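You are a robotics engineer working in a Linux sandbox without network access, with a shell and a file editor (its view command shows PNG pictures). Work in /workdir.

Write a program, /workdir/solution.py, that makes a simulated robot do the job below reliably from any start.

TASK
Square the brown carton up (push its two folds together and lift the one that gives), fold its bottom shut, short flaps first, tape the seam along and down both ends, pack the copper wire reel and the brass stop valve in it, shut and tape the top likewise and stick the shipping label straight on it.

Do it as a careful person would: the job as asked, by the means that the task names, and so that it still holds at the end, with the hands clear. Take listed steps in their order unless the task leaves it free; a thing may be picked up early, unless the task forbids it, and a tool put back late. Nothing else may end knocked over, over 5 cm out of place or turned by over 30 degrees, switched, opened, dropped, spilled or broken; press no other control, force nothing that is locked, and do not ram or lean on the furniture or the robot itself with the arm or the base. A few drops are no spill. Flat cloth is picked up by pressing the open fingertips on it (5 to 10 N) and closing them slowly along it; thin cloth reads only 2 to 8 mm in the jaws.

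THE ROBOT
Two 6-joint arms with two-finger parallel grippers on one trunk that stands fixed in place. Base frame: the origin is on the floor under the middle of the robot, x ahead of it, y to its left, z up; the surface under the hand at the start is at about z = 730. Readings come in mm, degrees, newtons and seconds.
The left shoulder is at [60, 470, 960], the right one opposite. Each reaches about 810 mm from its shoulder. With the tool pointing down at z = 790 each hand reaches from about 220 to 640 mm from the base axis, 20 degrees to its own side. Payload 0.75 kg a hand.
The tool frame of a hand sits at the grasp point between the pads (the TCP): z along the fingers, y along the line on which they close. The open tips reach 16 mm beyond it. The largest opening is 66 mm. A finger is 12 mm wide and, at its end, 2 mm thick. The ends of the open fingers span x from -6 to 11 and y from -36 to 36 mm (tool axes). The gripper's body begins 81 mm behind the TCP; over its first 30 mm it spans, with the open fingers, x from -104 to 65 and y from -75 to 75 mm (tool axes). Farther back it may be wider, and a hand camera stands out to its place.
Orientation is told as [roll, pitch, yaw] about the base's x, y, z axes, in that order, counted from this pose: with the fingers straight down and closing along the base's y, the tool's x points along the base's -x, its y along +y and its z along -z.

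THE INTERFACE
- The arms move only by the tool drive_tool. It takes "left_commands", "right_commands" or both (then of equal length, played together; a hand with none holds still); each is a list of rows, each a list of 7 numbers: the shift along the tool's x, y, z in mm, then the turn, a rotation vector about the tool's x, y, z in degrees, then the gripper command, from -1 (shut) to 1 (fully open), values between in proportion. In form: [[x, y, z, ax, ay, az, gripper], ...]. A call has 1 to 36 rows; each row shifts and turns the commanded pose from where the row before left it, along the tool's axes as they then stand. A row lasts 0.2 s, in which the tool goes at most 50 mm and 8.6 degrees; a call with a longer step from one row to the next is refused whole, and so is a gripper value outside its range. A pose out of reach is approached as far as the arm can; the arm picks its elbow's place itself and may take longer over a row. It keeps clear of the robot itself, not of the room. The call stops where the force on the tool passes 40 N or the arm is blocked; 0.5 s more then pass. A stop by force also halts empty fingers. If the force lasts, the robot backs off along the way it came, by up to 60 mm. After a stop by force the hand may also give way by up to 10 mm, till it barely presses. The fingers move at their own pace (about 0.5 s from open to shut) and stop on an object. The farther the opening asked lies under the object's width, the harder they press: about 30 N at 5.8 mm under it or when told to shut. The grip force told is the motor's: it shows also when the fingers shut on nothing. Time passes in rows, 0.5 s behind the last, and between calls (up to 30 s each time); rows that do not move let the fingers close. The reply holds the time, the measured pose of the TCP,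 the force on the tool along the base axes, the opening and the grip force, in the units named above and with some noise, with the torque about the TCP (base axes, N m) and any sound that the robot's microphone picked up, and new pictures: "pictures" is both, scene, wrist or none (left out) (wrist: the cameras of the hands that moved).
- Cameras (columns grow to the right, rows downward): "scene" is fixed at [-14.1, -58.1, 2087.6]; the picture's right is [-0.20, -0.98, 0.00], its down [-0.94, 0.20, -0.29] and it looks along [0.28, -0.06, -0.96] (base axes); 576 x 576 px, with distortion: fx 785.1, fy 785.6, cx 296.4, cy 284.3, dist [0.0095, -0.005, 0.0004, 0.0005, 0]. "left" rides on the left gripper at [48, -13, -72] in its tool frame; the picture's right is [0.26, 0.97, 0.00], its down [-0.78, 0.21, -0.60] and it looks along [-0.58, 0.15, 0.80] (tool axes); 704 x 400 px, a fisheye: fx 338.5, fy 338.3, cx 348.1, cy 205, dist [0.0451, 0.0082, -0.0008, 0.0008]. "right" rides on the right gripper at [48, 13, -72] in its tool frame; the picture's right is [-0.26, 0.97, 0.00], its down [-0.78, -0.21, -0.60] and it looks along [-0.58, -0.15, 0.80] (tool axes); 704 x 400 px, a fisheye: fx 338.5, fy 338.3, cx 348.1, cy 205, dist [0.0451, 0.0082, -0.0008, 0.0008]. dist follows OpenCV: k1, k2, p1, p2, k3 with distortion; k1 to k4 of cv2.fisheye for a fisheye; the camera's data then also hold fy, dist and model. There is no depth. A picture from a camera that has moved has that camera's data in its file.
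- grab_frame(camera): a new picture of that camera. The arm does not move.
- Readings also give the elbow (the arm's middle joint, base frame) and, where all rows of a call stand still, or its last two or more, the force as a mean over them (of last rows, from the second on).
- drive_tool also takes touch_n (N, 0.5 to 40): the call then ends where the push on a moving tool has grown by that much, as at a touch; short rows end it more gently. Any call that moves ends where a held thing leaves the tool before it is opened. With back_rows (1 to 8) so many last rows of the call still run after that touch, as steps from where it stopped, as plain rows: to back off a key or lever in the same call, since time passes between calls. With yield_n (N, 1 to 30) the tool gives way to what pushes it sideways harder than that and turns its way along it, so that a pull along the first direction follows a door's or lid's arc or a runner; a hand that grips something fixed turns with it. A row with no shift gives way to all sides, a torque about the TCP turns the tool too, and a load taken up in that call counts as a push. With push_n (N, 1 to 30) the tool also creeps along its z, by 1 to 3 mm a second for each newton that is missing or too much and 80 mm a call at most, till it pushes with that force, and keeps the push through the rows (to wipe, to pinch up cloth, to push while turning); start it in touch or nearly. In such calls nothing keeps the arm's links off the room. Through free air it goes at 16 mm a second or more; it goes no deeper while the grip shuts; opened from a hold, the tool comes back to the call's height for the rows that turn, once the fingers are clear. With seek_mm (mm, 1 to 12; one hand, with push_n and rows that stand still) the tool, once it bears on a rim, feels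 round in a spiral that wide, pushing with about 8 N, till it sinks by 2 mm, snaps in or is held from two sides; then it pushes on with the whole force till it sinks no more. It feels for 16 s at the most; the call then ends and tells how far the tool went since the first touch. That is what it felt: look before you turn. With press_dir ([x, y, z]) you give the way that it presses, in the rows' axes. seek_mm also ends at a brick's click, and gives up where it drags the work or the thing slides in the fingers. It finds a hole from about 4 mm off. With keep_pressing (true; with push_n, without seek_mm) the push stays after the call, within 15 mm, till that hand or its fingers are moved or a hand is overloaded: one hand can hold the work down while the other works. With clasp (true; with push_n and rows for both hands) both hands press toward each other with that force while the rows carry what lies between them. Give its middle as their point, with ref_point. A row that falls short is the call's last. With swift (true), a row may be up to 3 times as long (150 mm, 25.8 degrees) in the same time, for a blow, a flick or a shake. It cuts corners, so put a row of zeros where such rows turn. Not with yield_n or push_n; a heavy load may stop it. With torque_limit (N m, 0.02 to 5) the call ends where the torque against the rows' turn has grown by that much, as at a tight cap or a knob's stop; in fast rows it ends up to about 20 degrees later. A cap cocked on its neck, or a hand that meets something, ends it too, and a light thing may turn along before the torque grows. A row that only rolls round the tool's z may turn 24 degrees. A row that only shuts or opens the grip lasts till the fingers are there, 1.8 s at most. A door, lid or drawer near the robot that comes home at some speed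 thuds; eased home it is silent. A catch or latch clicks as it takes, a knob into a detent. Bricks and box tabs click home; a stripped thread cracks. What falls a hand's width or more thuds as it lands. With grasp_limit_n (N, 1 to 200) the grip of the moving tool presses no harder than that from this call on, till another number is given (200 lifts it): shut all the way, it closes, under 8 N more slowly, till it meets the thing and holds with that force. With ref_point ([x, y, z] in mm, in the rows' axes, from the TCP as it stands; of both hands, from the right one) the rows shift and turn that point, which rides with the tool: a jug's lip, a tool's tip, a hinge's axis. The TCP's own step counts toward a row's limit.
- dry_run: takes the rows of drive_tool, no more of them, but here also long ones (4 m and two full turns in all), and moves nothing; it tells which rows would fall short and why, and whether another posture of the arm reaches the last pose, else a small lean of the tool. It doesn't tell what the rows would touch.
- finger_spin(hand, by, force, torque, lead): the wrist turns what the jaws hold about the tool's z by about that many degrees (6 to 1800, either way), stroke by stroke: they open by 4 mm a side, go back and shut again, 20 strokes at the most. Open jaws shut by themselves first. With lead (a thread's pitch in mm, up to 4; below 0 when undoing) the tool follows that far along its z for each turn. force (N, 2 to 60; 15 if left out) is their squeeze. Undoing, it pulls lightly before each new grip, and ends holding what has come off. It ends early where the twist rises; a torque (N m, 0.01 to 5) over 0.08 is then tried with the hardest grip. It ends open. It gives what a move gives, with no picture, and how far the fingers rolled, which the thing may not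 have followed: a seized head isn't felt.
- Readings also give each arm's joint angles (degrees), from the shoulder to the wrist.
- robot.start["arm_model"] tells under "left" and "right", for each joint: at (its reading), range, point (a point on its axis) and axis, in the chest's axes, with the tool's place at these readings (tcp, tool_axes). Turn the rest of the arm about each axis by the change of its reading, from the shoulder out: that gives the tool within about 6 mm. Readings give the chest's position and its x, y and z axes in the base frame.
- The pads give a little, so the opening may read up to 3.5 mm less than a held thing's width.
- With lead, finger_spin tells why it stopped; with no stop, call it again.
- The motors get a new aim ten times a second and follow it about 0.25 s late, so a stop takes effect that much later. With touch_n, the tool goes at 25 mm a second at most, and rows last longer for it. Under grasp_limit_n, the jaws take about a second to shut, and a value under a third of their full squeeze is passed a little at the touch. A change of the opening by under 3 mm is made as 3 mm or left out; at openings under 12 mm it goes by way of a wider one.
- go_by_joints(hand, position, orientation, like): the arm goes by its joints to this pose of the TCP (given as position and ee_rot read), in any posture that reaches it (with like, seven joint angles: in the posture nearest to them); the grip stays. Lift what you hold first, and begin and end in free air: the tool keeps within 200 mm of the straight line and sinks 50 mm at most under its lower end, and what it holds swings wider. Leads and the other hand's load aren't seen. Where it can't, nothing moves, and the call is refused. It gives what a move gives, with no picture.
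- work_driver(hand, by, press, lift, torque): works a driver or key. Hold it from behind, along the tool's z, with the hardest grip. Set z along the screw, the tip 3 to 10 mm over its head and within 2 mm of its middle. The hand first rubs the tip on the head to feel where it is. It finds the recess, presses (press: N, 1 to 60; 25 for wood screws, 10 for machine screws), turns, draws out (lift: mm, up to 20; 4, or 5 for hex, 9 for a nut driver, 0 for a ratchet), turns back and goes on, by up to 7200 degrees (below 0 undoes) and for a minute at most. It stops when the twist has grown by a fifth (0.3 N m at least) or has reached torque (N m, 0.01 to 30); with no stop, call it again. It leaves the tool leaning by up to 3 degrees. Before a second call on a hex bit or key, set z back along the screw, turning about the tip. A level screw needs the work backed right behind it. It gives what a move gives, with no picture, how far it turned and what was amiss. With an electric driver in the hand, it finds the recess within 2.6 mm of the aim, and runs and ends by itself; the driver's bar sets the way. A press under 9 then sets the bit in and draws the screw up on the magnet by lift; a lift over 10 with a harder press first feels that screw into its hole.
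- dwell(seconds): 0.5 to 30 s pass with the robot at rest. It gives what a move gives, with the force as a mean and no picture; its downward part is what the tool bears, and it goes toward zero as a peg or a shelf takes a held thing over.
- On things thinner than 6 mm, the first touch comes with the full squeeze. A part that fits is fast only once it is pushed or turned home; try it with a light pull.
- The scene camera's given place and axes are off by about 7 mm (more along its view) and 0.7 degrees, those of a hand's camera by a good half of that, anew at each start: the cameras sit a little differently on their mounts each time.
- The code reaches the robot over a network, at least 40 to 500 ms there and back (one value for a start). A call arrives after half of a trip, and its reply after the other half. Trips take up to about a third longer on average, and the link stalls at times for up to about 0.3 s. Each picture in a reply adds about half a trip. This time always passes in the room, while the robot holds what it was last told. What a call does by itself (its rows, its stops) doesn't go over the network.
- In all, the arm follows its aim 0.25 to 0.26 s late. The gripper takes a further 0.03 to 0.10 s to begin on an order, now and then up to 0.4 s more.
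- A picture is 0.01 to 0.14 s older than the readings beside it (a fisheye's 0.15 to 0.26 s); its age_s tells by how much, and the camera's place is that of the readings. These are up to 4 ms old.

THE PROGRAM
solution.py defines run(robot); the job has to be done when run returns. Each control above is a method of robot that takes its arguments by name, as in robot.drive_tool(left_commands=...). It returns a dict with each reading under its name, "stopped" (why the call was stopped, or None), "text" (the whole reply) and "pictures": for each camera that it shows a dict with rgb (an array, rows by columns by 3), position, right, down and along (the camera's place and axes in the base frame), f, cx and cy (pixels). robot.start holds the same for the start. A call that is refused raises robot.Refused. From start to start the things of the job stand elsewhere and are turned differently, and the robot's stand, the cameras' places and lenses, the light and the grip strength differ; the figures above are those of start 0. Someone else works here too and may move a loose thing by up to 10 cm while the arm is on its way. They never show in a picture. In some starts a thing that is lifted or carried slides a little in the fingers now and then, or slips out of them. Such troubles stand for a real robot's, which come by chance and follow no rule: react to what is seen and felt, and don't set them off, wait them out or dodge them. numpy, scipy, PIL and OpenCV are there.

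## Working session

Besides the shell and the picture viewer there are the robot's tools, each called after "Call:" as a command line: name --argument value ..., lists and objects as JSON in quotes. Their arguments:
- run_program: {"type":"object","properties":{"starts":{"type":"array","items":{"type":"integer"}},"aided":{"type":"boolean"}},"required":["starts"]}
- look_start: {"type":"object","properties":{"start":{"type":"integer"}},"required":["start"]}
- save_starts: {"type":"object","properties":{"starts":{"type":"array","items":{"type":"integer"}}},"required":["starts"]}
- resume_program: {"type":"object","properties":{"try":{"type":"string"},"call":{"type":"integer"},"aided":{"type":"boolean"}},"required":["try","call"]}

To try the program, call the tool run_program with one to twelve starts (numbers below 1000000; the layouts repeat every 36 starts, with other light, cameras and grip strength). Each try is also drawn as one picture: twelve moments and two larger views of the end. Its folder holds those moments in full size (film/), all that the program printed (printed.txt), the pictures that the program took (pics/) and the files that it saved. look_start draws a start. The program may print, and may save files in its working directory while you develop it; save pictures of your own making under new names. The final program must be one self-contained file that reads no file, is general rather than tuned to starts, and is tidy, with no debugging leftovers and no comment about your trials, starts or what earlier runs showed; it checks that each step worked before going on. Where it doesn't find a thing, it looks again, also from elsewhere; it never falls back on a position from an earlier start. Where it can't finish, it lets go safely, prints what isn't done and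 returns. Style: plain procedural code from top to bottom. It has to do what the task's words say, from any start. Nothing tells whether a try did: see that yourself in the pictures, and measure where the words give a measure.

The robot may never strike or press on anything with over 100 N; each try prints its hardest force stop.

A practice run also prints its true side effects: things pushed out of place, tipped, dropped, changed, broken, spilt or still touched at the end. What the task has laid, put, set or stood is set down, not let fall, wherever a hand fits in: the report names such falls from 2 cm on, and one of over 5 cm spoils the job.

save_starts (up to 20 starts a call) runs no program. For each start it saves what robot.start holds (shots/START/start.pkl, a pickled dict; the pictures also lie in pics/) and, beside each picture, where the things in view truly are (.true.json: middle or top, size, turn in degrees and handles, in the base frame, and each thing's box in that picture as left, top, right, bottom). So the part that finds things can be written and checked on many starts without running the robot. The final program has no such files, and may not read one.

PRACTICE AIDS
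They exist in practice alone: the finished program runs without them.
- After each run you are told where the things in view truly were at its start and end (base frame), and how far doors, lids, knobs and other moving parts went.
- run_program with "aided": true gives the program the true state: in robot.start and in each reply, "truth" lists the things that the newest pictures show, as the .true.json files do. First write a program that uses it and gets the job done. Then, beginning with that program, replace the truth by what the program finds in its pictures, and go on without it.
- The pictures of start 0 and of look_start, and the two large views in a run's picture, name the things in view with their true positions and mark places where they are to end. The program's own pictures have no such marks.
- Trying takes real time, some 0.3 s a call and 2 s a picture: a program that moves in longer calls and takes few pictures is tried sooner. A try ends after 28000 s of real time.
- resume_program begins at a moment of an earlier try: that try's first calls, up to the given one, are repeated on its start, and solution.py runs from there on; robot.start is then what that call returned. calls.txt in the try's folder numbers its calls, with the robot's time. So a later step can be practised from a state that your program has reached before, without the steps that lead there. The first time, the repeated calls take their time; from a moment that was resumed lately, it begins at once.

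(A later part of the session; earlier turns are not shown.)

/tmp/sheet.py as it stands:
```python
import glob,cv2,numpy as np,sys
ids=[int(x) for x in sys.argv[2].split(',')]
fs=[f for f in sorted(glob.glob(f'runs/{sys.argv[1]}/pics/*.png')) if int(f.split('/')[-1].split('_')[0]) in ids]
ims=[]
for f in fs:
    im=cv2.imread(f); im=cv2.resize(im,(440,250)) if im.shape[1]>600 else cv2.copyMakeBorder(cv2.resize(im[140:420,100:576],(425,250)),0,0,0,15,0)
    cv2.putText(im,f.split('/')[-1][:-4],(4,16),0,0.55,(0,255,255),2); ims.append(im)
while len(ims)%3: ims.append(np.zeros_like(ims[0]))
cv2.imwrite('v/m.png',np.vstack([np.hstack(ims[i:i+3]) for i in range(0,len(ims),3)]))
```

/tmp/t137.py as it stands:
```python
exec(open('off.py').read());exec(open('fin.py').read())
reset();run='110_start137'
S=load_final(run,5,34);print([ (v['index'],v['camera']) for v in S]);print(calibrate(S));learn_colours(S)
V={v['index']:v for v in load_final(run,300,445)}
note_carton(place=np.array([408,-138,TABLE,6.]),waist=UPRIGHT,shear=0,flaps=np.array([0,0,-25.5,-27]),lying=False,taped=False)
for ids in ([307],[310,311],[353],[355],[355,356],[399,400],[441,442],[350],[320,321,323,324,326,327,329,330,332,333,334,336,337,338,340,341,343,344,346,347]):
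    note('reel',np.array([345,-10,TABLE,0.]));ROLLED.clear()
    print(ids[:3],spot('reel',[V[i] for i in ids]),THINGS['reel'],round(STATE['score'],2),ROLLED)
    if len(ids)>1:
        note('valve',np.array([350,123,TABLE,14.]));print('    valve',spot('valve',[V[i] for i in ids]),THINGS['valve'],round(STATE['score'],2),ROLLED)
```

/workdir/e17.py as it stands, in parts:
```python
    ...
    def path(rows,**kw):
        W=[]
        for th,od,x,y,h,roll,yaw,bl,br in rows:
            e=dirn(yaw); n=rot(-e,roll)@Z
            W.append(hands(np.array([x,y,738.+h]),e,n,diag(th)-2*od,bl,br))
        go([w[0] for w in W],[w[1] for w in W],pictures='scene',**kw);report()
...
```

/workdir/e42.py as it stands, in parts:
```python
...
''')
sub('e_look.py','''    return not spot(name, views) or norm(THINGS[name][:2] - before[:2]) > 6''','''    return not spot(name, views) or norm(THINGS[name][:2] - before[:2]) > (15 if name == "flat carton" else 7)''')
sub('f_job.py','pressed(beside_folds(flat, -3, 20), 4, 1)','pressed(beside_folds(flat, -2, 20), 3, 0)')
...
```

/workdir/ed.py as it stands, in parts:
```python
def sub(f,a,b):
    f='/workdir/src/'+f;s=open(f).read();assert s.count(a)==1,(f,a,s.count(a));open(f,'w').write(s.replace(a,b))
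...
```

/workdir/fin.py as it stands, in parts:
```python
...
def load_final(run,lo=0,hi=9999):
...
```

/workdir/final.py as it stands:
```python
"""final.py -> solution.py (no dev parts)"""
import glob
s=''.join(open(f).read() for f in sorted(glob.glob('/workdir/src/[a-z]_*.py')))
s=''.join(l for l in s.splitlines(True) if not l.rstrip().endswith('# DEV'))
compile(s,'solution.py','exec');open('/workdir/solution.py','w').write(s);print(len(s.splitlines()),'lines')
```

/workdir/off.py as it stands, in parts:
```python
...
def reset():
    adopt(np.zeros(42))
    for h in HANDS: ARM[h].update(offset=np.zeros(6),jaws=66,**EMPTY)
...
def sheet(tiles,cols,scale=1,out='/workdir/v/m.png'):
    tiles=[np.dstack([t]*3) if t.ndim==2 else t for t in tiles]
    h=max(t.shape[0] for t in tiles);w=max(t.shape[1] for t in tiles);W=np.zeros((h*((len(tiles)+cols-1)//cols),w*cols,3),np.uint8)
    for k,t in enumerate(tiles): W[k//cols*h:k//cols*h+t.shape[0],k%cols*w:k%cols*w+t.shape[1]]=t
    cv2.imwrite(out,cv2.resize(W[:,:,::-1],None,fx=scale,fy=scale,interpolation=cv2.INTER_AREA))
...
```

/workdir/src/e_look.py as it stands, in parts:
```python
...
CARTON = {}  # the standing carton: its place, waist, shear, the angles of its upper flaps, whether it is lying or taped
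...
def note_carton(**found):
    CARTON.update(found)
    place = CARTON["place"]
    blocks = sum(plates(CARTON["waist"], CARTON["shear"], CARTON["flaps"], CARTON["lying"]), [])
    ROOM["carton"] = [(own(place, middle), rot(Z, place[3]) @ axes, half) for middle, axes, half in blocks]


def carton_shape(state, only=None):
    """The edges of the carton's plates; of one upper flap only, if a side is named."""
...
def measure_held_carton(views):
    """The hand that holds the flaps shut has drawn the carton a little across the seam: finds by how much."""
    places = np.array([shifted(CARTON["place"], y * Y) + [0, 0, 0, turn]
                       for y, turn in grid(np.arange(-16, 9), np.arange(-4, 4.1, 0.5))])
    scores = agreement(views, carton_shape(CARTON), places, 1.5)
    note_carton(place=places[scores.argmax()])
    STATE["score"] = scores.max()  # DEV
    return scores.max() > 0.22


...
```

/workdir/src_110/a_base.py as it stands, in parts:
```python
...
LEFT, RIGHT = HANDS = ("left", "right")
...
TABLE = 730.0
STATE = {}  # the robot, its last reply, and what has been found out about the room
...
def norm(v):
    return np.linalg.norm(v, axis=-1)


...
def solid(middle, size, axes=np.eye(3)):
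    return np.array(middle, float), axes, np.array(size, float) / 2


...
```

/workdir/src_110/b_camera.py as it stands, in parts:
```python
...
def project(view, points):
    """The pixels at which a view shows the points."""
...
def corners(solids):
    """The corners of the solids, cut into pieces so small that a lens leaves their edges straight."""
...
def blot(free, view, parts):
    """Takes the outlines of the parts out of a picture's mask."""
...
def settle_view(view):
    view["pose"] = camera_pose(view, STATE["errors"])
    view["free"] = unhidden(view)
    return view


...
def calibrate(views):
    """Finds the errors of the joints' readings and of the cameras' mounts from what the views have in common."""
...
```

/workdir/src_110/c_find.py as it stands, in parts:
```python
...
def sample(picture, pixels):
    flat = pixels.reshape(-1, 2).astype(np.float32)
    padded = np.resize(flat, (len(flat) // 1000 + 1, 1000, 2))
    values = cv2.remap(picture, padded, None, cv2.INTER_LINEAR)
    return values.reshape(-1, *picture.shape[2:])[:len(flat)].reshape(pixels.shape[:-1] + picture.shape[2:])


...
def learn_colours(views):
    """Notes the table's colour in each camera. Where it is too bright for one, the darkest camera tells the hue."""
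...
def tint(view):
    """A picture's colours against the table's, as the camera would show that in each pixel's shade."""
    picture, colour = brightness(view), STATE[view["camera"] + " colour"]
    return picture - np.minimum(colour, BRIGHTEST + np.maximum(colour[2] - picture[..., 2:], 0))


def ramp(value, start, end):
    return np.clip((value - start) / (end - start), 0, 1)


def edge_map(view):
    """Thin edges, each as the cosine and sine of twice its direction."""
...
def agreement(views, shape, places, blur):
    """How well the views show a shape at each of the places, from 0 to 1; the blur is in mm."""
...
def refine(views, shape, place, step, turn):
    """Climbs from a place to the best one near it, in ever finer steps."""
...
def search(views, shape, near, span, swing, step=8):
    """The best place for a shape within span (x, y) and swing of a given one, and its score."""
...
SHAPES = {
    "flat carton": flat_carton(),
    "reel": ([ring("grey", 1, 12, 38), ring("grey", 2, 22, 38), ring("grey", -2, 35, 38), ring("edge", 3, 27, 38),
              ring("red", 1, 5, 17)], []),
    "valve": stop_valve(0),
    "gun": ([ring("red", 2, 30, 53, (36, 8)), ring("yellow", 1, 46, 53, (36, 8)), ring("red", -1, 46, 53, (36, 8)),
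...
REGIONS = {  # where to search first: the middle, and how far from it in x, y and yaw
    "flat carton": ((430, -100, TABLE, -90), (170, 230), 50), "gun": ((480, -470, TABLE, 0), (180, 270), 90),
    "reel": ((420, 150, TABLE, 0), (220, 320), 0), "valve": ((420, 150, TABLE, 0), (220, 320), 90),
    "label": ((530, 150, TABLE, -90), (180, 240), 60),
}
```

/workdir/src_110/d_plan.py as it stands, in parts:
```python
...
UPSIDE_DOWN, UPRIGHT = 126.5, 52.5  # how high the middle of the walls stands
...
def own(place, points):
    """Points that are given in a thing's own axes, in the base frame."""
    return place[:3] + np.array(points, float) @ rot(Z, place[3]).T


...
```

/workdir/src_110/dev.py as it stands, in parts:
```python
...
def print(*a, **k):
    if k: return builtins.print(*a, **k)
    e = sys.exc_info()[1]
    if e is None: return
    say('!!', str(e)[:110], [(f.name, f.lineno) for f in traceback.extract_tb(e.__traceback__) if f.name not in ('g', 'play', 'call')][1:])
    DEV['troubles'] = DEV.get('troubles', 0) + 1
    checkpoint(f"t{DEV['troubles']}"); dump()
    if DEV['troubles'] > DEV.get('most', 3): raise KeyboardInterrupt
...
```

View /workdir/runs/110_start118/film.png

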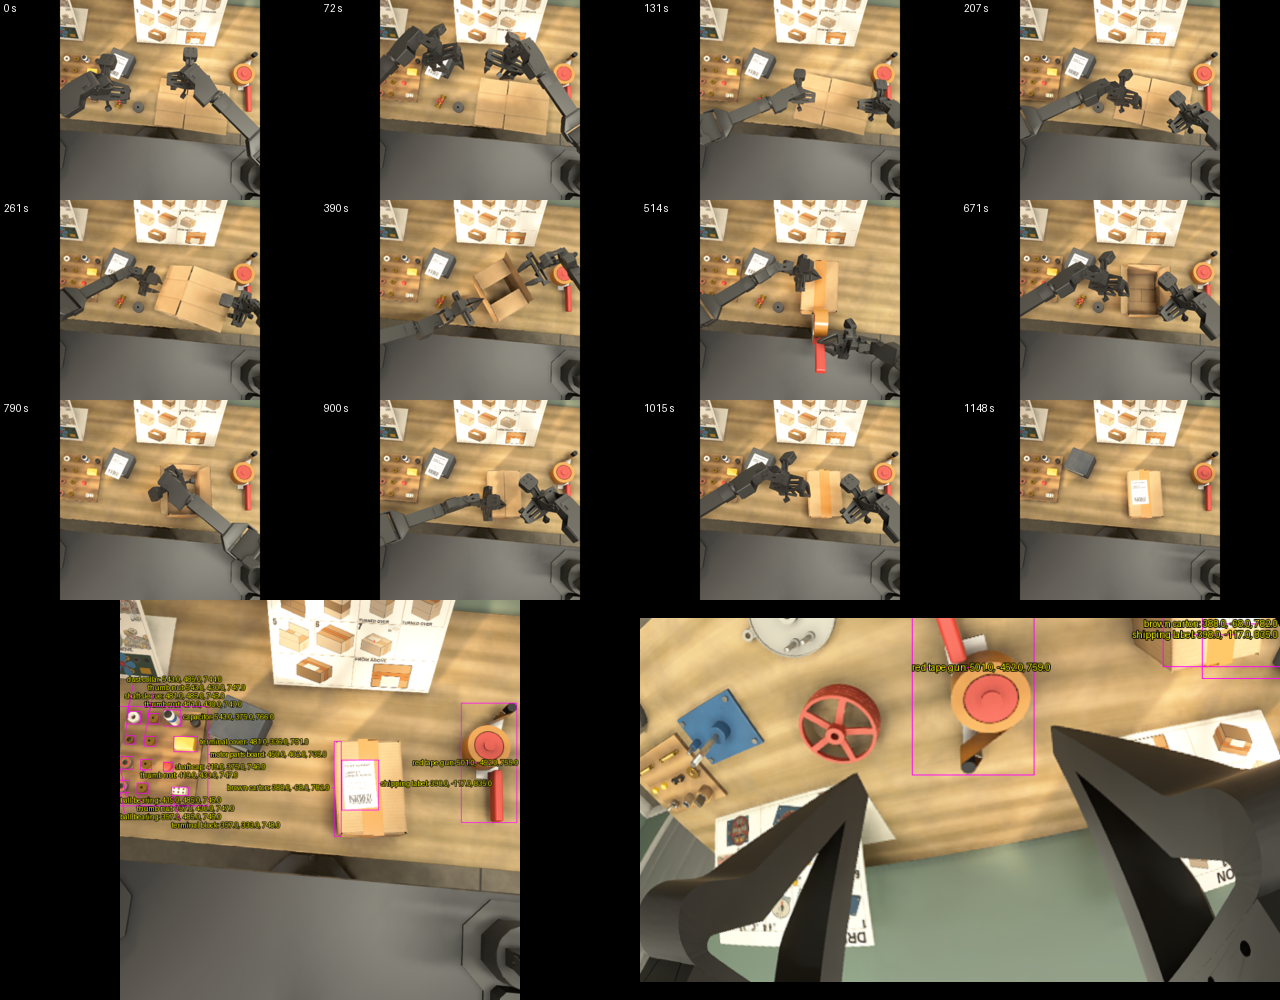

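```bash
cd /workdir; export OMP_NUM_THREADS=1 OPENBLAS_NUM_THREADS=1; cat src/c_find.py | cut -c1-175
```

```text
# ---------------------------------------------------------------- finding things
# A shape is a list of marks (cue, weight, points, tangents) in the thing's own axes, and the solids that hide them.
# A place is (x, y, z, yaw).

BRIGHTEST = np.log(np.float32(255 + 8))


def sample(picture, pixels):
    flat = pixels.reshape(-1, 2).astype(np.float32)
    padded = np.resize(flat, (len(flat) // 1000 + 1, 1000, 2))
    values = cv2.remap(picture, padded, None, cv2.INTER_LINEAR)
    return values.reshape(-1, *picture.shape[2:])[:len(flat)].reshape(pixels.shape[:-1] + picture.shape[2:])


def brightness(view):
    return np.log(cv2.GaussianBlur(view["rgb"].astype(np.float32), (0, 0), 0.7) + 8)


def learn_colours(views):
    """Notes the table's colour in each camera. Where it is too bright for one, the darkest camera tells the hue."""
    points, colours = grid(np.arange(300, 640, 10), np.arange(-560, 300, 10), [TABLE]), {}
    for camera in (*HANDS, "scene"):
        seen = [sample(brightness(view), project(view, points))[sample(view["free"], project(view, points)) > 0]
                for view in views if view["camera"] == camera]
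        colours[camera] = np.median(np.vstack(seen), 0)
    darkest = min(colours.values(), key=np.sum)
    for camera, colour in colours.items():
        STATE[camera + " colour"] = np.maximum(colour, (colour > BRIGHTEST - 0.03) * (darkest + colour[2] - darkest[2]))


def tint(view):
    """A picture's colours against the table's, as the camera would show that in each pixel's shade."""
    picture, colour = brightness(view), STATE[view["camera"] + " colour"]
    return picture - np.minimum(colour, BRIGHTEST + np.maximum(colour[2] - picture[..., 2:], 0))


def ramp(value, start, end):
    return np.clip((value - start) / (end - start), 0, 1)


def edge_map(view):
    """Thin edges, each as the cosine and sine of twice its direction."""
    gx, gy = (cv2.Sobel(brightness(view), cv2.CV_32F, k, 1 - k, scale=1 / 8) for k in (1, 0))
    twice = np.dstack([(gy * gy - gx * gx).mean(2), -2 * (gx * gy).mean(2)])
    power = norm(twice) + 1e-12
    angle = np.arctan2(twice[..., 1], twice[..., 0]) / 2
    here, across = np.dstack(np.indices(power.shape)[::-1]), np.dstack([-np.sin(angle), np.cos(angle)])
    crest = (power >= sample(power, here + across)) & (power > sample(power, here - across)) & (view["free"] > 0)
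    return twice * (crest / (power + 0.012**2))[..., None]


def cue_at(view, cue, blur, pixels):
    """How far the pixels show a cue, blurred over so many pixels. The maps are kept as bytes."""
    maps, blurred = view["maps"], view.setdefault("blurred", {})
    if not maps:
        r, g, b = np.moveaxis(tint(view), -1, 0)
        red, yellow = ramp(r - g, 0.15, 0.35), ramp(g - b, 0.08, 0.22)
        grey, light = ramp(b - r, 0.2, 0.35), ramp((r + g + b) / 3, 0, 0.2)
        cues = dict(red=red, yellow=yellow, copper=red * yellow, grey=grey, white=grey * light, dark=grey * (1 - light),
                    edge=edge_map(view))
        maps.update({name: np.round(127 * values).astype(np.int8) for name, values in cues.items()})
    if (cue, blur) not in blurred:
        smooth = cv2.GaussianBlur(maps[cue] / np.float32(127), (0, 0), blur)
        blurred[cue, blur] = (128.5 + 127 * (np.tanh(3.5 * blur * smooth) if cue == "edge" else smooth)).astype(np.uint8)
    return sample(blurred[cue, blur], pixels) / np.float32(127) - 128 / 127


def hidden(points, eye, solids):
    covered = np.zeros(len(points), bool)
    for middle, axes, half in solids:
        start, way = (points - middle) @ axes, (eye - points) @ axes + 1e-9
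        bounds = np.sort([(0.4 - half - start) / way, (half - 0.4 - start) / way], axis=0)
        covered |= np.maximum(bounds[0].max(1), 0) < np.minimum(bounds[1].min(1), 1)
    return covered


def agreement(views, shape, places, blur):
    """How well the views show a shape at each of the places, from 0 to 1; the blur is in mm."""
    marks, solids = shape
    middle = places.mean(0)
    turns = Rotation.from_rotvec(places[:, 3:] * Z, degrees=True).as_matrix().transpose(0, 2, 1)
    sums = np.zeros((len(marks), 2, len(places)))
    for view in views:
        eye = (view["pose"][0] - middle[:3]) @ rot(Z, middle[3])
        for k, (cue, _, points, tangents) in enumerate(marks):
            seen = ~hidden(points, eye, solids)
            if not seen.any():
                continue
            spots = points[seen] @ turns + places[:, None, :3]
            pixels = project(view, spots)
            scale = view["f"] / norm(eye - points.mean(0))
            value = cue_at(view, cue, 1.5 ** round(np.log(max(blur * scale, 1)) / np.log(1.5)), pixels)
            if tangents is not None:
                u, v = np.moveaxis(unit(project(view, spots + tangents[seen] @ turns) - pixels + 1e-9), -1, 0)
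                value = value[..., 0] * (u * u - v * v) + value[..., 1] * 2 * u * v
            weight = sample(view["free"], pixels) * scale / len(points)
            sums[k] += (weight * value).sum(1), weight.sum(1)
    weights = np.array([mark[1] for mark in marks])
    return weights @ (sums[:, 0] / (sums[:, 1] + 0.15)) / weights[weights > 0].sum()


def refine(views, shape, place, step, turn):
    """Climbs from a place to the best one near it, in ever finer steps."""
    while True:
        for _ in range(4):
            places = place + grid([0, -1, 1], [0, -1, 1], [0], [0, -1, 1]) * [step, step, 0, turn]
            scores = agreement(views, shape, places, step)
            place = places[scores.argmax()]
            if scores.argmax() == 0:
                break
        if step < 0.6:
            return place, scores.max()
        step, turn = step / 2, turn / 2


def search(views, shape, near, span, swing, step=8):
    """The best place for a shape within span (x, y) and swing of a given one, and its score."""
    turn = min(25, np.degrees(1.3 * step / max(norm(mark[2][:, :2]).max() for mark in shape[0])))
    steps = [np.arange(-(reach // k), reach // k + 1) * k for reach, k in zip([*span, swing], (step, step, turn))]
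    shifts = grid(steps[0], steps[1], [0], [0])
    places = [near + shifts + [0, 0, 0, yaw] for yaw in steps[2]]
    sparse = [(cue, weight, points[::3], None if tangents is None else tangents[::3])
              for cue, weight, points, tangents in shape[0]], shape[1]
    scores = np.hstack([agreement(views, sparse, batch, step / 2) for batch in places])
    places, found = np.vstack(places), []
    for _ in range(3):
        best = places[scores.argmax()]
        found.append(refine(views, shape, best, step / 2, turn / 2 * (swing > 0)))
        scores[norm((places - best) * [1, 1, 0, step / turn]) < 2.5 * step] = -1
    return max(found, key=lambda pair: pair[1])


def patch(cue, weight, xs, ys, z):
    return cue, weight, grid(xs, ys, [z]), None


def ring(cue, weight, radius, z, middle=(0, 0)):
    angles = np.arange(0, 360, 15)
    tangents = heading(angles + 90) if cue == "edge" else None
    return cue, weight, radius * heading(angles) + [*middle, z], tangents


def lines(weight, segments, pitch=8):
    counts = [max(1, round(norm(np.subtract(b, a)) / pitch)) for a, b in segments]
    points = [np.linspace(a, b, 2 * n + 1)[1::2] for (a, b), n in zip(segments, counts)]
    return "edge", weight, np.vstack(points), np.repeat([unit(np.subtract(b, a)) for a, b in segments], counts, 0)


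def rectangle(x0, x1, y0, y1, z):
    corners = [(x0, y0, z), (x1, y0, z), (x1, y1, z), (x0, y1, z)]
    return list(zip(corners, corners[1:] + corners[:1]))


def turned(marks, turn, shift=0):
    return [(cue, weight, points @ turn.T + shift, None if tangents is None else tangents @ turn.T)
            for cue, weight, points, tangents in marks]


def stop_valve(roll):
    """The valve, rolled about its length toward +y; its place is then midway between its foot and its wheel."""
    wheel = turned([ring("red", 3, 14, 25), ring("red", -2, 24, 25), ring("edge", 2, 16, 25)], rot(X, -roll))
    ends = np.r_[-33:-18:4, 21:36:4]
    brass = [patch("yellow", 3, ends, [-7, 0, 7], 5), patch("yellow", -2, ends, [-26, 26], 5)]
    return turned(wheel + brass, np.eye(3), [0, -8 * (roll > 0), 14]), []


def rolled_reel():
    """The reel on its side, with its axis along y."""
    rings = ("copper", 3, 19, 11), ("copper", 2, 19, 4), ("edge", 2, 25, 16.5), ("red", -1, 19, 25)
    return (turned([ring(cue, weight, radius, s * z) for cue, weight, radius, z in rings for s in (1, -1)], rot(X, 90), 27 * Z),
            [solid(27 * Z, (26, 38, 26), rot(Y, angle)) for angle in (0, 45)])


def flat_carton():
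    """The flat carton: x from its left fold at -112 to its right one at 262."""
    cuts, creases = [((-112, -47, 6), (-112, 47, 6)), ((262, -51, 13), (262, 51, 13))], [((40, -47, 13), (40, 47, 13))]
    for s in (1, -1):
        for (x0, z0), (x1, z1), hinge in (((-108, 8), (38, 13), 47), ((43, 13), (258.5, 13), 51)):
            corners = [(x, s * y, z) for x, y, z in ((x0, hinge, z0), (x0, hinge + 76, z0), (x1, hinge + 76, z1),
                                                     (x1, hinge, z1))]
            cuts += zip(corners, corners[1:])
            creases.append((corners[0], corners[3]))
    return [lines(3, cuts), lines(1, creases)], []


LABEL_MARGIN = np.r_[-35:-31:2, 33:37:2]
SHAPES = {
    "flat carton": flat_carton(),
    "reel": ([ring("grey", 1, 12, 38), ring("grey", 2, 22, 38), ring("grey", -2, 35, 38), ring("edge", 3, 27, 38),
              ring("red", 1, 5, 17)], []),
    "valve": stop_valve(0),
    "gun": ([ring("red", 2, 30, 53, (36, 8)), ring("yellow", 1, 46, 53, (36, 8)), ring("red", -1, 46, 53, (36, 8)),
             ring("edge", 2, 37.5, 53, (36, 8)), ring("edge", 1, 55, 53, (36, 8)), ring("edge", 1, 12.5, 53, (141, -51)),
             patch("red", 2, np.arange(-145, -30, 10), [-22, -13], 45), lines(1, rectangle(-152, -25, -27, -8, 44))], []),
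    "label": ([patch("white", 2, LABEL_MARGIN, np.arange(-50, 55, 10), 75), lines(3, rectangle(-38, 38, -57, 57, 75)),
               patch("dark", 1, [-48, 48], np.arange(-15, 75, 8), 75), patch("dark", 1, np.arange(-40, 45, 8), [68], 75),
               patch("white", -1, np.arange(-40, 45, 8), [-66, 66], 75)], []),
}
ROLLED_SHAPES = {"reel": [rolled_reel()], "valve": [stop_valve(60), stop_valve(88)]}  # on a flat of its nuts, or on its wheel
HANGING_LABEL = turned([  # x runs from the fingertips along the label, which droops
    patch("white", 2, np.arange(20, 95, 10), LABEL_MARGIN, 0), lines(3, rectangle(5, 99, -38, 38, 0)[:3]),
    patch("white", -1, np.arange(20, 95, 10), [-48, 48], 0)], rot(Y, 36)), []
REGIONS = {  # where to search first: the middle, and how far from it in x, y and yaw
    "flat carton": ((430, -100, TABLE, -90), (170, 230), 50), "gun": ((480, -470, TABLE, 0), (180, 270), 90),
    "reel": ((420, 150, TABLE, 0), (220, 320), 0), "valve": ((420, 150, TABLE, 0), (220, 320), 90),
    "label": ((530, 150, TABLE, -90), (180, 240), 60),
}
```

```bash
cd /workdir; export OMP_NUM_THREADS=1 OPENBLAS_NUM_THREADS=1; cat > /tmp/t137b.py <<'E'
exec(open('off.py').read());exec(open('fin.py').read())
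reset();run='110_start137'
S=load_final(run,5,34);print(calibrate(S));learn_colours(S)
V={v['index']:v for v in load_final(run,285,445)}
T=[]
for i in (289,307,355,356,320,399):
    v=V[i];pl=np.array([314,221,TABLE,0.]) if i<300 else np.array([343,-15,TABLE,0.])
    pl,sc=refine([v],SHAPES['reel'],pl,3,0)
    print(i,pl,round(sc,2),[round(float(agreement([v],([(c,1,p,t)],[]),pl[None],0.8)[0]),2) for c,w,p,t in SHAPES['reel'][0]])
    c=project(v,pl[:3]+[[0,0,38]])[0];r,g,b=np.moveaxis(tint(v),-1,0)
    px=project(v,own(pl,SHAPES['reel'][0][1][2]));print('   b-r',np.median(sample(b-r,px)).round(2),'rgb',np.median(sample(v['rgb'],px),0),'lum',np.median(sample((r+g+b)/3,px)).round(2), np.exp(STATE[v['camera']+' colour'])-8)
    im=v['rgb'].copy()
    for m in SHAPES['reel'][0]:
        for p in project(v,own(pl,m[2])): im[int(np.clip(p[1],0,399 if v['camera']!='scene' else 575)),int(np.clip(p[0],0,575))]=(0,255,0)
    for a in (im,v['maps']['grey'].astype(np.uint8)*2):
        T.append(cv2.resize(cv2.getRectSubPix(a,(150,150),tuple(map(float,c))),None,fx=2,fy=2,interpolation=0))
sheet(T,4)
E
python3 /tmp/t137b.py
```

```text
True
289 [310.2 221.  730.    0. ] 0.7 [0.93, 0.93, 0.0, 0.83, 0.0]
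   b-r 0.45 rgb [83.  76.  68.5] lum -0.74 [226.6 173.4 119.2]
307 [342.6 -14.2 730.    0. ] 0.61 [0.51, 0.59, 0.0, 0.78, 0.53]
   b-r 0.28 rgb [68.5 54.  44.5] lum -0.79 [182.3 135.1  90. ]
355 [342.6 -14.6 730.    0. ] 0.32 [0.09, 0.17, 0.0, 0.61, 0.0]
   b-r 0.2 rgb [96.5 77.  61.5] lum -0.72 [226.6 173.4 119.2]
356 [342.6 -13.5 730.    0. ] 0.44 [0.62, 0.46, 0.0, 0.52, 0.0]
   b-r 0.35 rgb [78.  69.  60.5] lum -0.67 [188.8 148.2 101.9]
320 [342.6 -15.  730.    0. ] 0.33 [0.15, 0.21, 0.0, 0.58, 0.0]
   b-r 0.21 rgb [90.  71.5 58.5] lum -0.79 [226.6 173.4 119.2]
399 [342.6 -15.  730.    0. ] 0.33 [0.08, 0.15, 0.0, 0.64, 0.0]
   b-r 0.2 rgb [108.   87.5  68.5] lum -0.61 [226.6 173.4 119.2]
```

View /workdir/v/m.png

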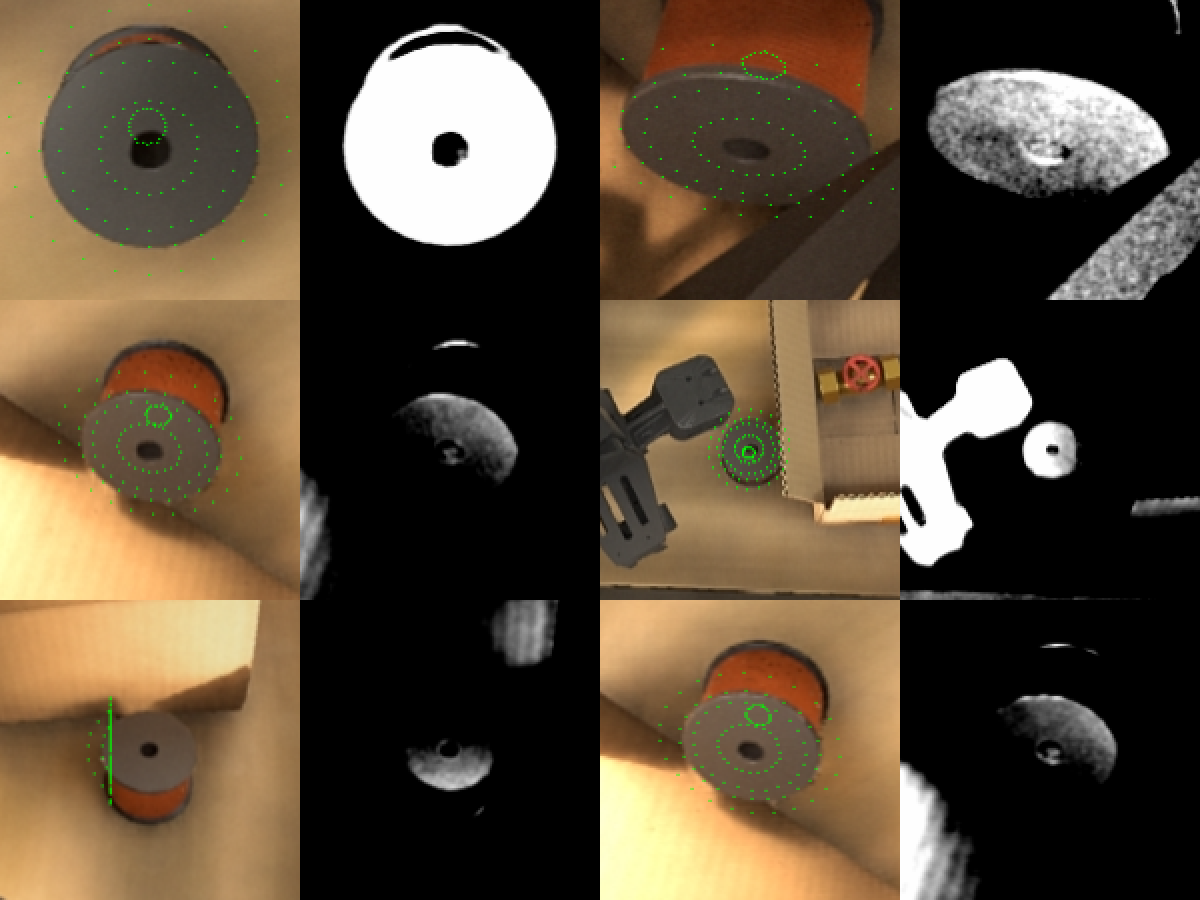

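```bash
cd /workdir; export OMP_NUM_THREADS=1 OPENBLAS_NUM_THREADS=1; nproc; PYTHONPATH=. python3 - <<'E'
from ed import *
sub('c_find.py','''        cues = dict(red=red, yellow=yellow, copper=red * yellow, grey=grey, white=grey * light, dark=grey * (1 - light),
                    edge=edge_map(view))
''','''        dusky = ramp(b - r, 0.08, 0.2) * ramp(-(r + g + b) / 3, 0.3, 0.5)  # grey, in the light that brown card throws back
        cues = dict(red=red, yellow=yellow, copper=red * yellow, white=grey * light, dark=grey * (1 - light),
                    grey=np.maximum(grey, dusky), old=grey, edge=edge_map(view))
''')
E
cat > /tmp/tg.py <<'E'
exec(open('off.py').read());exec(open('fin.py').read())
reset();run=sys.argv[1]
A=load_final(run,5,999);S=[v for v in A if v['index']<=37]
ok=calibrate(S);learn_colours(S)
new=SHAPES['reel'];old=([('old' if c=='grey' else c,w,p,t) for c,w,p,t in new[0]],[])
mid,span,_=REGIONS['reel'];out=[run]
for sh in (old,new):
    pl,sc=search(S,sh,np.array(mid,float),span,0,9)
    M=[dict(v,free=blot(v['free'].copy(),v,corners([solid(pl[:3]+20*Z,(60,60,44))]))) for v in S]
    fp,fs=search(M,sh,np.array(mid,float),span,0,9)
    ins=[v for v in A if v['camera']=='right' and v['index']>150 and abs(v['pose'][0][2]-1045)<25 and v['pose'][1][2,2]<-0.9 and norm(v['pose'][0][:2]-[395,-150])<70]
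    out+=['| %s %.2f false %s %.2f in'%(pl[:2].round(),sc,fp[:2].round(),fs)]+['%.2f'%search([v],sh,np.array([397,-146,TABLE+6,6.]),(85,55),0,9)[1] for v in ins[:4]]
print(*out)
E
time (ls -d runs/106_* runs/110_* | sed 's/runs\///' | xargs -P 8 -n 1 timeout 280 python3 /tmp/tg.py 2>&1 | sort); python3 /tmp/t137.py
```

```text
1
Still running in the background as job /tmp/bash_jobs.1000/a7e9111f62be (pid 4951).
```

```bash
kill -- -$(cat /tmp/bash_jobs.1000/a7e9111f62be/pid); pkill -f tg.py; cat /tmp/bash_jobs.1000/a7e9111f62be/stdout; cd /workdir; export OMP_NUM_THREADS=1 OPENBLAS_NUM_THREADS=1; time python3 /tmp/tg.py 110_start137
```

```text
1
110_start137 | [311. 220.] 0.73 false [448. 148.] 0.25 in 0.21 0.21 0.23 0.26 | [311. 220.] 0.73 false [446. 149.] 0.26 in 0.21 0.22 0.25 0.26
real	0m54.304s
user	0m53.209s
sys	0m4.952s
```

```bash
cd /workdir; export OMP_NUM_THREADS=1 OPENBLAS_NUM_THREADS=1; sed -i 's/^for ids in .*/for ids in ([307],[310,311],[355],[355,356],[399,400],[441,442],[350]):/; /if len(ids)>1/,$d' /tmp/t137.py; python3 /tmp/t137.py; sed -i "s/A=load_final(run,5,999);S=.*/S=load_final(run,5,37);A=[v for v in load_final(run,225,335) if v['camera']=='right']/; s/for sh in (old,new)/for sh in (new,)/" /tmp/tg.py; for r in 106_start119 106_start130 110_start118 110_start143 110_start131 106_start116; do timeout 70 python3 /tmp/tg.py $r; done
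```

```text
[(5, 'left'), (6, 'right'), (9, 'left'), (10, 'right'), (12, 'left'), (14, 'right'), (16, 'left'), (17, 'right'), (20, 'left'), (21, 'right'), (22, 'scene'), (24, 'left'), (25, 'right'), (26, 'scene'), (28, 'left'), (29, 'right'), (32, 'left'), (33, 'right')]
True
[307] True [342.2 -13.9 730.   -4.8] 0.8 set()
[310, 311] True [343.3 -16.8 730.    0. ] 0.61 set()
[355] True [342.8 -14.5 730.    6. ] 0.62 set()
[355, 356] True [342.8 -14.5 730.   -9.6] 0.65 set()
[399, 400] True [342.8 -14.5 730.   -4.8] 0.65 set()
[441, 442] True [342.8 -14.5 730.    9.6] 0.66 set()
[350] False [345. -10. 730.   0.] 0.18 set()
106_start119 | [295.  82.] 0.73 false [204. -14.] 0.25 in
106_start130 | [320. 285.] 0.74 false [208.  29.] 0.31 in 0.21 0.27
110_start118 | [323.  76.] 0.77 false [206.  24.] 0.27 in 0.68 0.68
110_start143 | [305. 241.] 0.69 false [548. 373.] 0.27 in 0.26 0.69
110_start131 | [310.  21.] 0.77 false [202.  -2.] 0.29 in
106_start116 | [414.  93.] 0.57 false [254. -41.] 0.27 in
```

```bash
cd /workdir; export OMP_NUM_THREADS=1 OPENBLAS_NUM_THREADS=1; PYTHONPATH=. python3 - <<'E'
from ed import *
sub('c_find.py',"grey=np.maximum(grey, dusky), old=grey, edge=edge_map(view))","grey=np.maximum(grey, dusky), edge=edge_map(view))")
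E
python3 /tmp/sheet.py 110_start143 327,333,334,335,343,347,371,372,373,408,409,422,455,456,457; sed -n '181,215p' src/d_plan.py; grep -n "" runs/110_start143/calls.txt | sed -n '312,345p' | cut -d: -f2 | tr '\n' ';'
```

```text
def strip_way(place, waist, pry=22):
    """The stages of laying a strip from the far end to the near one. To press the roller on a wall the hand rolls
    by pry against the handle, for the jaws bear the more twist the farther they are pried open."""
    top, onward, low = own(place, (waist + 52.5) * Z), -heading(place[3]), -TAIL[waist]
    stages = dict(  # the roller along the seam and over the top, the gun's lean, the push along the seam and down, the roll
        coming=[(-165, 30, 15, 0, 0, 0), (-150, low, 15, 0, 0, 0), (-135, low, 12, 0, 0, 0)],
        starting=[(-126.5, low, 12, 5, 0, -pry)],
        rising=[(-126.5, -10, 12, 5, 0, -pry - 3), (-127, -8, 12, 1, 0, 0), (-128, 2, 14, 1, 0, 0), (-125, 12, 17, 0, 0, 0),
                (-116, 18, 20, 0, 0, 0), (-106, 18, 25, 0, 0, 0)],
        first=[(-102, 12.5, 27, 0, 5, 0), (-60, 12.5, 35, 0, 6, 0), (-30, 12.5, 40, 0, 6, 0)],
        second=[(40, 12.5, 45, 0, 7, 0), (100, 12.5, 45, 0, 7, 0)],
        rounding=[(116, 12.5, 48, 0, 7, 0), (125, 12.5, 57, 0, 0, 0), (134, 5, 58, 0, 0, 0), (137, -12, 58, 0, 0, 0)],
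        bearing=[(128, -12, 58, -5, 0, pry)],
        falling=[(128, low + 4, 58, -5, 0, pry + 3)],
        cutting=[(128, low + 4, lean, -5, 0, pry + 3) for lean in (48, 43, 38, 32)],
        leaving=[(128, low, 44, 0, 0, 0), (158, low, 44, 0, 0, 0), (160, 50, 35, 0, 0, 0)])

    def waypoint(along, height, lean, push, press, roll):
        axes = frame(np.cross(Z, onward), -cos(lean) * Z - sin(lean) * onward) @ GUN_GRIP[1].T
        return (top + along * onward + height * Z - axes @ HELD_ROLLER, rot(np.cross(Z, onward), roll) @ axes,
                push * onward - press * Z)

    return {name: [waypoint(*row) for row in stage] for name, stage in stages.items()}


def holding_way(place, waist):
    """The stages of the left hand, which holds the flaps shut ahead of the roller and the carton still behind it."""
    stages = dict(ahead=[(-60, 12, 11, 5), (-60, -11, 11, 5), (-60, -11, 5, 9)],
                  yielding=[(-60, -11, 13, 0), (-60, 60, 30, 0), (-20, 90, 30, 0)],
                  behind=[(30, 60, 30, 0), (30, 0, 20, 0), (30, 0, 5, 3), (30, 0, 5, 13)], leaving=[(30, 0, 15, 0), (30, 130, 85, 0)])
    return {name: [(*stick(own(place, [x, y, waist + 52.5 + z]), place[3] - 90, 30), -press * Z) for x, y, z, press in stage]
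            for name, stage in stages.items()}


312 942.3 s drive_tool;313 942.7 s grab_frame;314 944.2 s drive_tool;315 947.3 s drive_tool;316 949.2 s drive_tool;317 951.0 s drive_tool;318 952.6 s drive_tool;319 954.1 s drive_tool;320 955.6 s drive_tool;321 957.3 s drive_tool;322 959.0 s drive_tool;323 967.0 s drive_tool;324 968.5 s drive_tool;325 976.0 s drive_tool;326 979.1 s drive_tool;327 982.0 s drive_tool;328 986.4 s drive_tool;329 989.8 s drive_tool;330 997.1 s drive_tool;331 998.9 s drive_tool;332 1000.5 s drive_tool;333 1006.9 s drive_tool;334 1011.4 s drive_tool;335 1011.8 s grab_frame;336 1012.4 s grab_frame;337 1012.9 s grab_frame;338 1022.6 s drive_tool;339 1022.9 s grab_frame;340 1023.5 s grab_frame;341 1031.0 s drive_tool;342 1031.4 s grab_frame;343 1032.0 s grab_frame;344 1035.8 s drive_tool;345 1036.3 s grab_frame;
```

View /workdir/v/m.png

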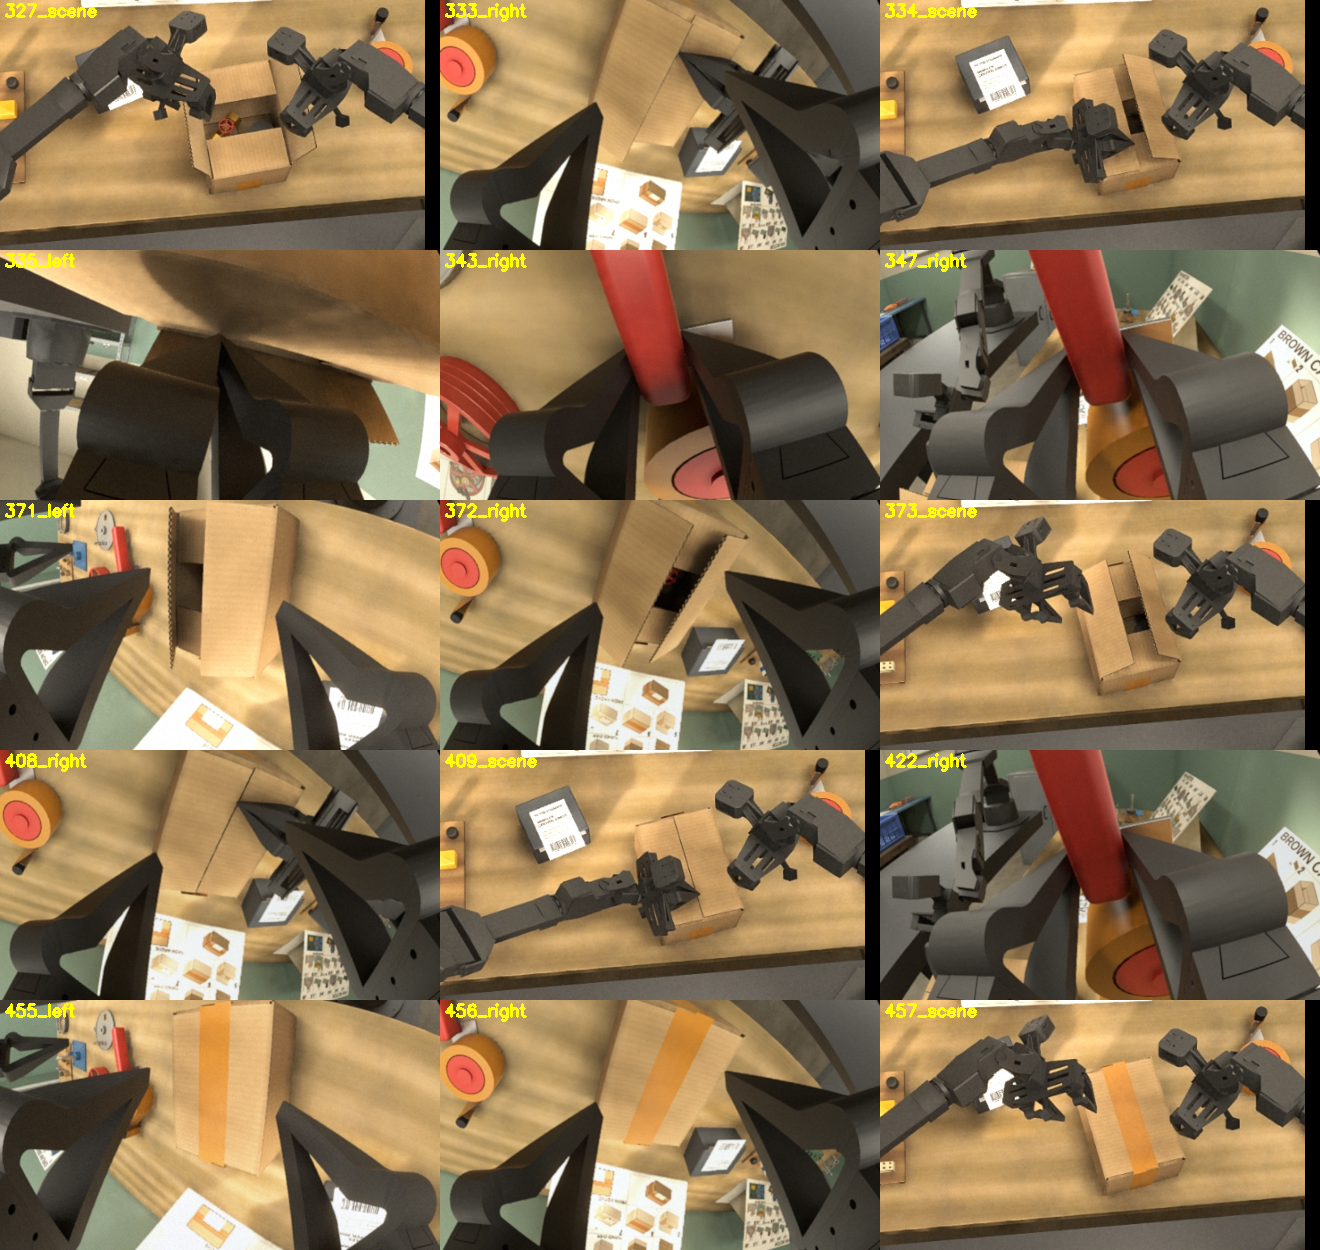

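```bash
cd /workdir; export OMP_NUM_THREADS=1 OPENBLAS_NUM_THREADS=1; cat > /tmp/th.py <<'E'
exec(open('off.py').read());exec(open('fin.py').read())
import os
for run in sys.argv[1:]:
    reset();S=load_final(run,5,37);calibrate(S);learn_colours(S)
    names=[os.path.basename(f)[:-4].split('_') for f in sorted(glob.glob(f'runs/{run}/pics/*.png'))]
    ids=[int(a[0]) for a,b,c in zip(names,names[1:],names[2:]) if (a[1],b[1],c[1])==('right','scene','left') and int(c[0])-int(a[0])==2 and not any(int(n[0])==int(a[0])-1 and n[1]=='left' for n in names)]
    for k,i in enumerate(ids):
        V=load_final(run,i,i+2);V[2]['jaws'][LEFT]=0
        for v in V: v['jaws'][LEFT]=0; settle_view(v)
        waist=UPSIDE_DOWN if i<240 else UPRIGHT
        st=dict(waist=waist,shear=0,flaps=np.full(4,90.),lying=False,taped=False)
        pl,sc=search(V,carton_shape(st),np.array([400,-135,TABLE,8.]),(44,66),14,11)
        ang=np.arange(20,94,5)
        s=[agreement(V,carton_shape(dict(st,flaps=np.array([90,90,90,a])),3),pl[None],2)[0] for a in ang]
        print(run,i,pl.round(),'%.2f'%sc,'best',ang[np.argmax(s)],' '.join('%d'%(100*x) for x in s),flush=True)
E
timeout 330 python3 /tmp/th.py 110_start143 110_start118 110_start131 106_start119 110_start140 106_start126 110_start129 106_start133
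```

```text
110_start143 143 [ 418. -112.  730.    3.] 0.40 best 90 -23 -14 1 29 28 2 -13 -16 -15 -12 -8 -4 3 51 79
110_start143 333 [ 390. -147.  730.    7.] 0.40 best 50 -18 -16 -13 -8 26 61 68 28 8 4 3 -1 5 40 57
110_start143 408 [ 392. -154.  730.    9.] 0.43 best 90 -23 -24 -21 -10 14 27 25 11 1 1 7 11 20 67 87
110_start118 194 [ 414. -118.  730.   -0.] 0.42 best 90 -16 -11 -4 30 38 25 4 -6 -9 -6 -1 7 22 71 89
110_start118 363 [ 403. -144.  730.    6.] 0.41 best 90 -35 -36 -32 -22 7 22 16 -3 -14 -12 -5 8 19 60 87
110_start131 169 [ 398. -132.  730.    1.] 0.39 best 90 -35 -29 -2 52 53 32 9 3 8 16 3 0 7 69 90
110_start131 237 [ 398. -138.  730.    2.] 0.26 best 90 31 5 -8 -4 0 3 7 10 16 23 11 -1 -3 44 53
110_start131 410 [ 402. -145.  730.    7.] 0.38 best 90 -34 -31 -30 -15 27 40 22 -3 -9 0 11 12 11 49 85
106_start119 196 [ 414. -117.  730.    1.] 0.42 best 90 -19 3 -1 4 25 24 2 0 3 13 21 15 21 65 84
106_start119 259 [419. -81. 730.  -0.] 0.18 best 90 20 19 31 45 51 48 38 45 44 35 23 36 45 53 54
106_start119 322 [419. -80. 730.  -1.] 0.18 best 90 20 21 32 47 52 45 36 40 37 31 20 28 41 51 54
110_start140 168 [ 414. -115.  730.    1.] 0.39 best 90 -21 -29 -17 13 22 12 -1 -7 -3 3 0 2 11 49 79
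110_start140 349 [ 398. -144.  730.    5.] 0.35 best 90 -23 -32 -27 -9 17 20 13 -5 -7 -7 1 5 12 45 83
106_start126 177 [ 414. -119.  730.    1.] 0.47 best 90 -26 -23 -12 22 42 31 12 3 2 4 10 14 28 74 85
106_start126 350 [ 398. -146.  730.    7.] 0.40 best 90 -36 -32 -33 -27 2 25 24 9 -3 -2 0 8 20 57 82
110_start129 205 [ 414. -117.  730.    2.] 0.43 best 90 -29 -21 -4 36 41 24 2 -3 -1 7 22 23 33 85 99
110_start129 372 [ 400. -147.  730.    6.] 0.43 best 90 -27 -26 -32 -17 24 44 36 14 -5 -5 6 14 21 71 98
106_start133 193 [ 417. -118.  730.    1.] 0.45 best 90 -31 -24 -14 13 31 25 12 4 10 19 15 17 27 78 94
106_start133 379 [ 399. -145.  730.    6.] 0.42 best 90 -39 -40 -37 -27 8 25 20 0 0 0 12 25 23 72 97
```

```bash
cd /workdir; export OMP_NUM_THREADS=1 OPENBLAS_NUM_THREADS=1; PYTHONPATH=. python3 - <<'E'
from ed import *
sub('e_look.py','''    """The hand that holds the flaps shut has drawn the carton a little across the seam: finds by how much."""
''','''    """The hand that holds the flaps has drawn the carton a little across the seam: finds by how much, and tells
    whether the flap under its fingertips is shut."""
''')
sub('e_look.py','''    STATE["score"] = scores.max()  # DEV
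    return scores.max() > 0.22
''','''    shut, *sprung = (agreement(views, carton_shape(dict(CARTON, flaps=[90, 90, 90, angle]), 3), CARTON["place"][None], 2)[0]
                     for angle in (90, *range(25, 71, 5)))
    STATE["score"] = scores.max(), shut, max(sprung)  # DEV
    return scores.max() > 0.22 and shut > max(sprung) + 0.05
''')
E
cat > /tmp/th2.py <<'E'
exec(open('off.py').read());exec(open('fin.py').read())
reset();run='110_start143';S=load_final(run,5,37);calibrate(S);learn_colours(S)
for i,waist,pl in ((143,UPSIDE_DOWN,[415,-108,TABLE,2]),(333,UPRIGHT,[393,-142,TABLE,6]),(408,UPRIGHT,[395,-147,TABLE,8])):
    V=load_final(run,i,i+2)
    for v in V: v['jaws'][LEFT]=0; settle_view(v)
    note_carton(place=np.array(pl,float),waist=waist,shear=0,flaps=np.full(4,90.),lying=False,taped=False)
    print(measure_held_carton(V),CARTON['place'],np.round(STATE['score'],2).tolist())
E
python3 /tmp/th2.py; python3 final.py; python3 -c "import solution"; awk 'length>140' solution.py; cp solution.py sol_111.py; cp -r src src_111
```

```text
True [ 415.2 -113.   730.     3. ] [0.5, 0.89, 0.3]
False [ 393.5 -147.   730.     7.5] [0.46, 0.62, 0.75]
True [ 395.8 -152.9  730.     9. ] [0.53, 0.9, 0.28]
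2143 lines
    return roomiest([(turn, lean, slant) for lean in leans for slant in range(1 + (abs(lean) > 25 or lean > 0)) for turn in turns], room_for, 15)
```

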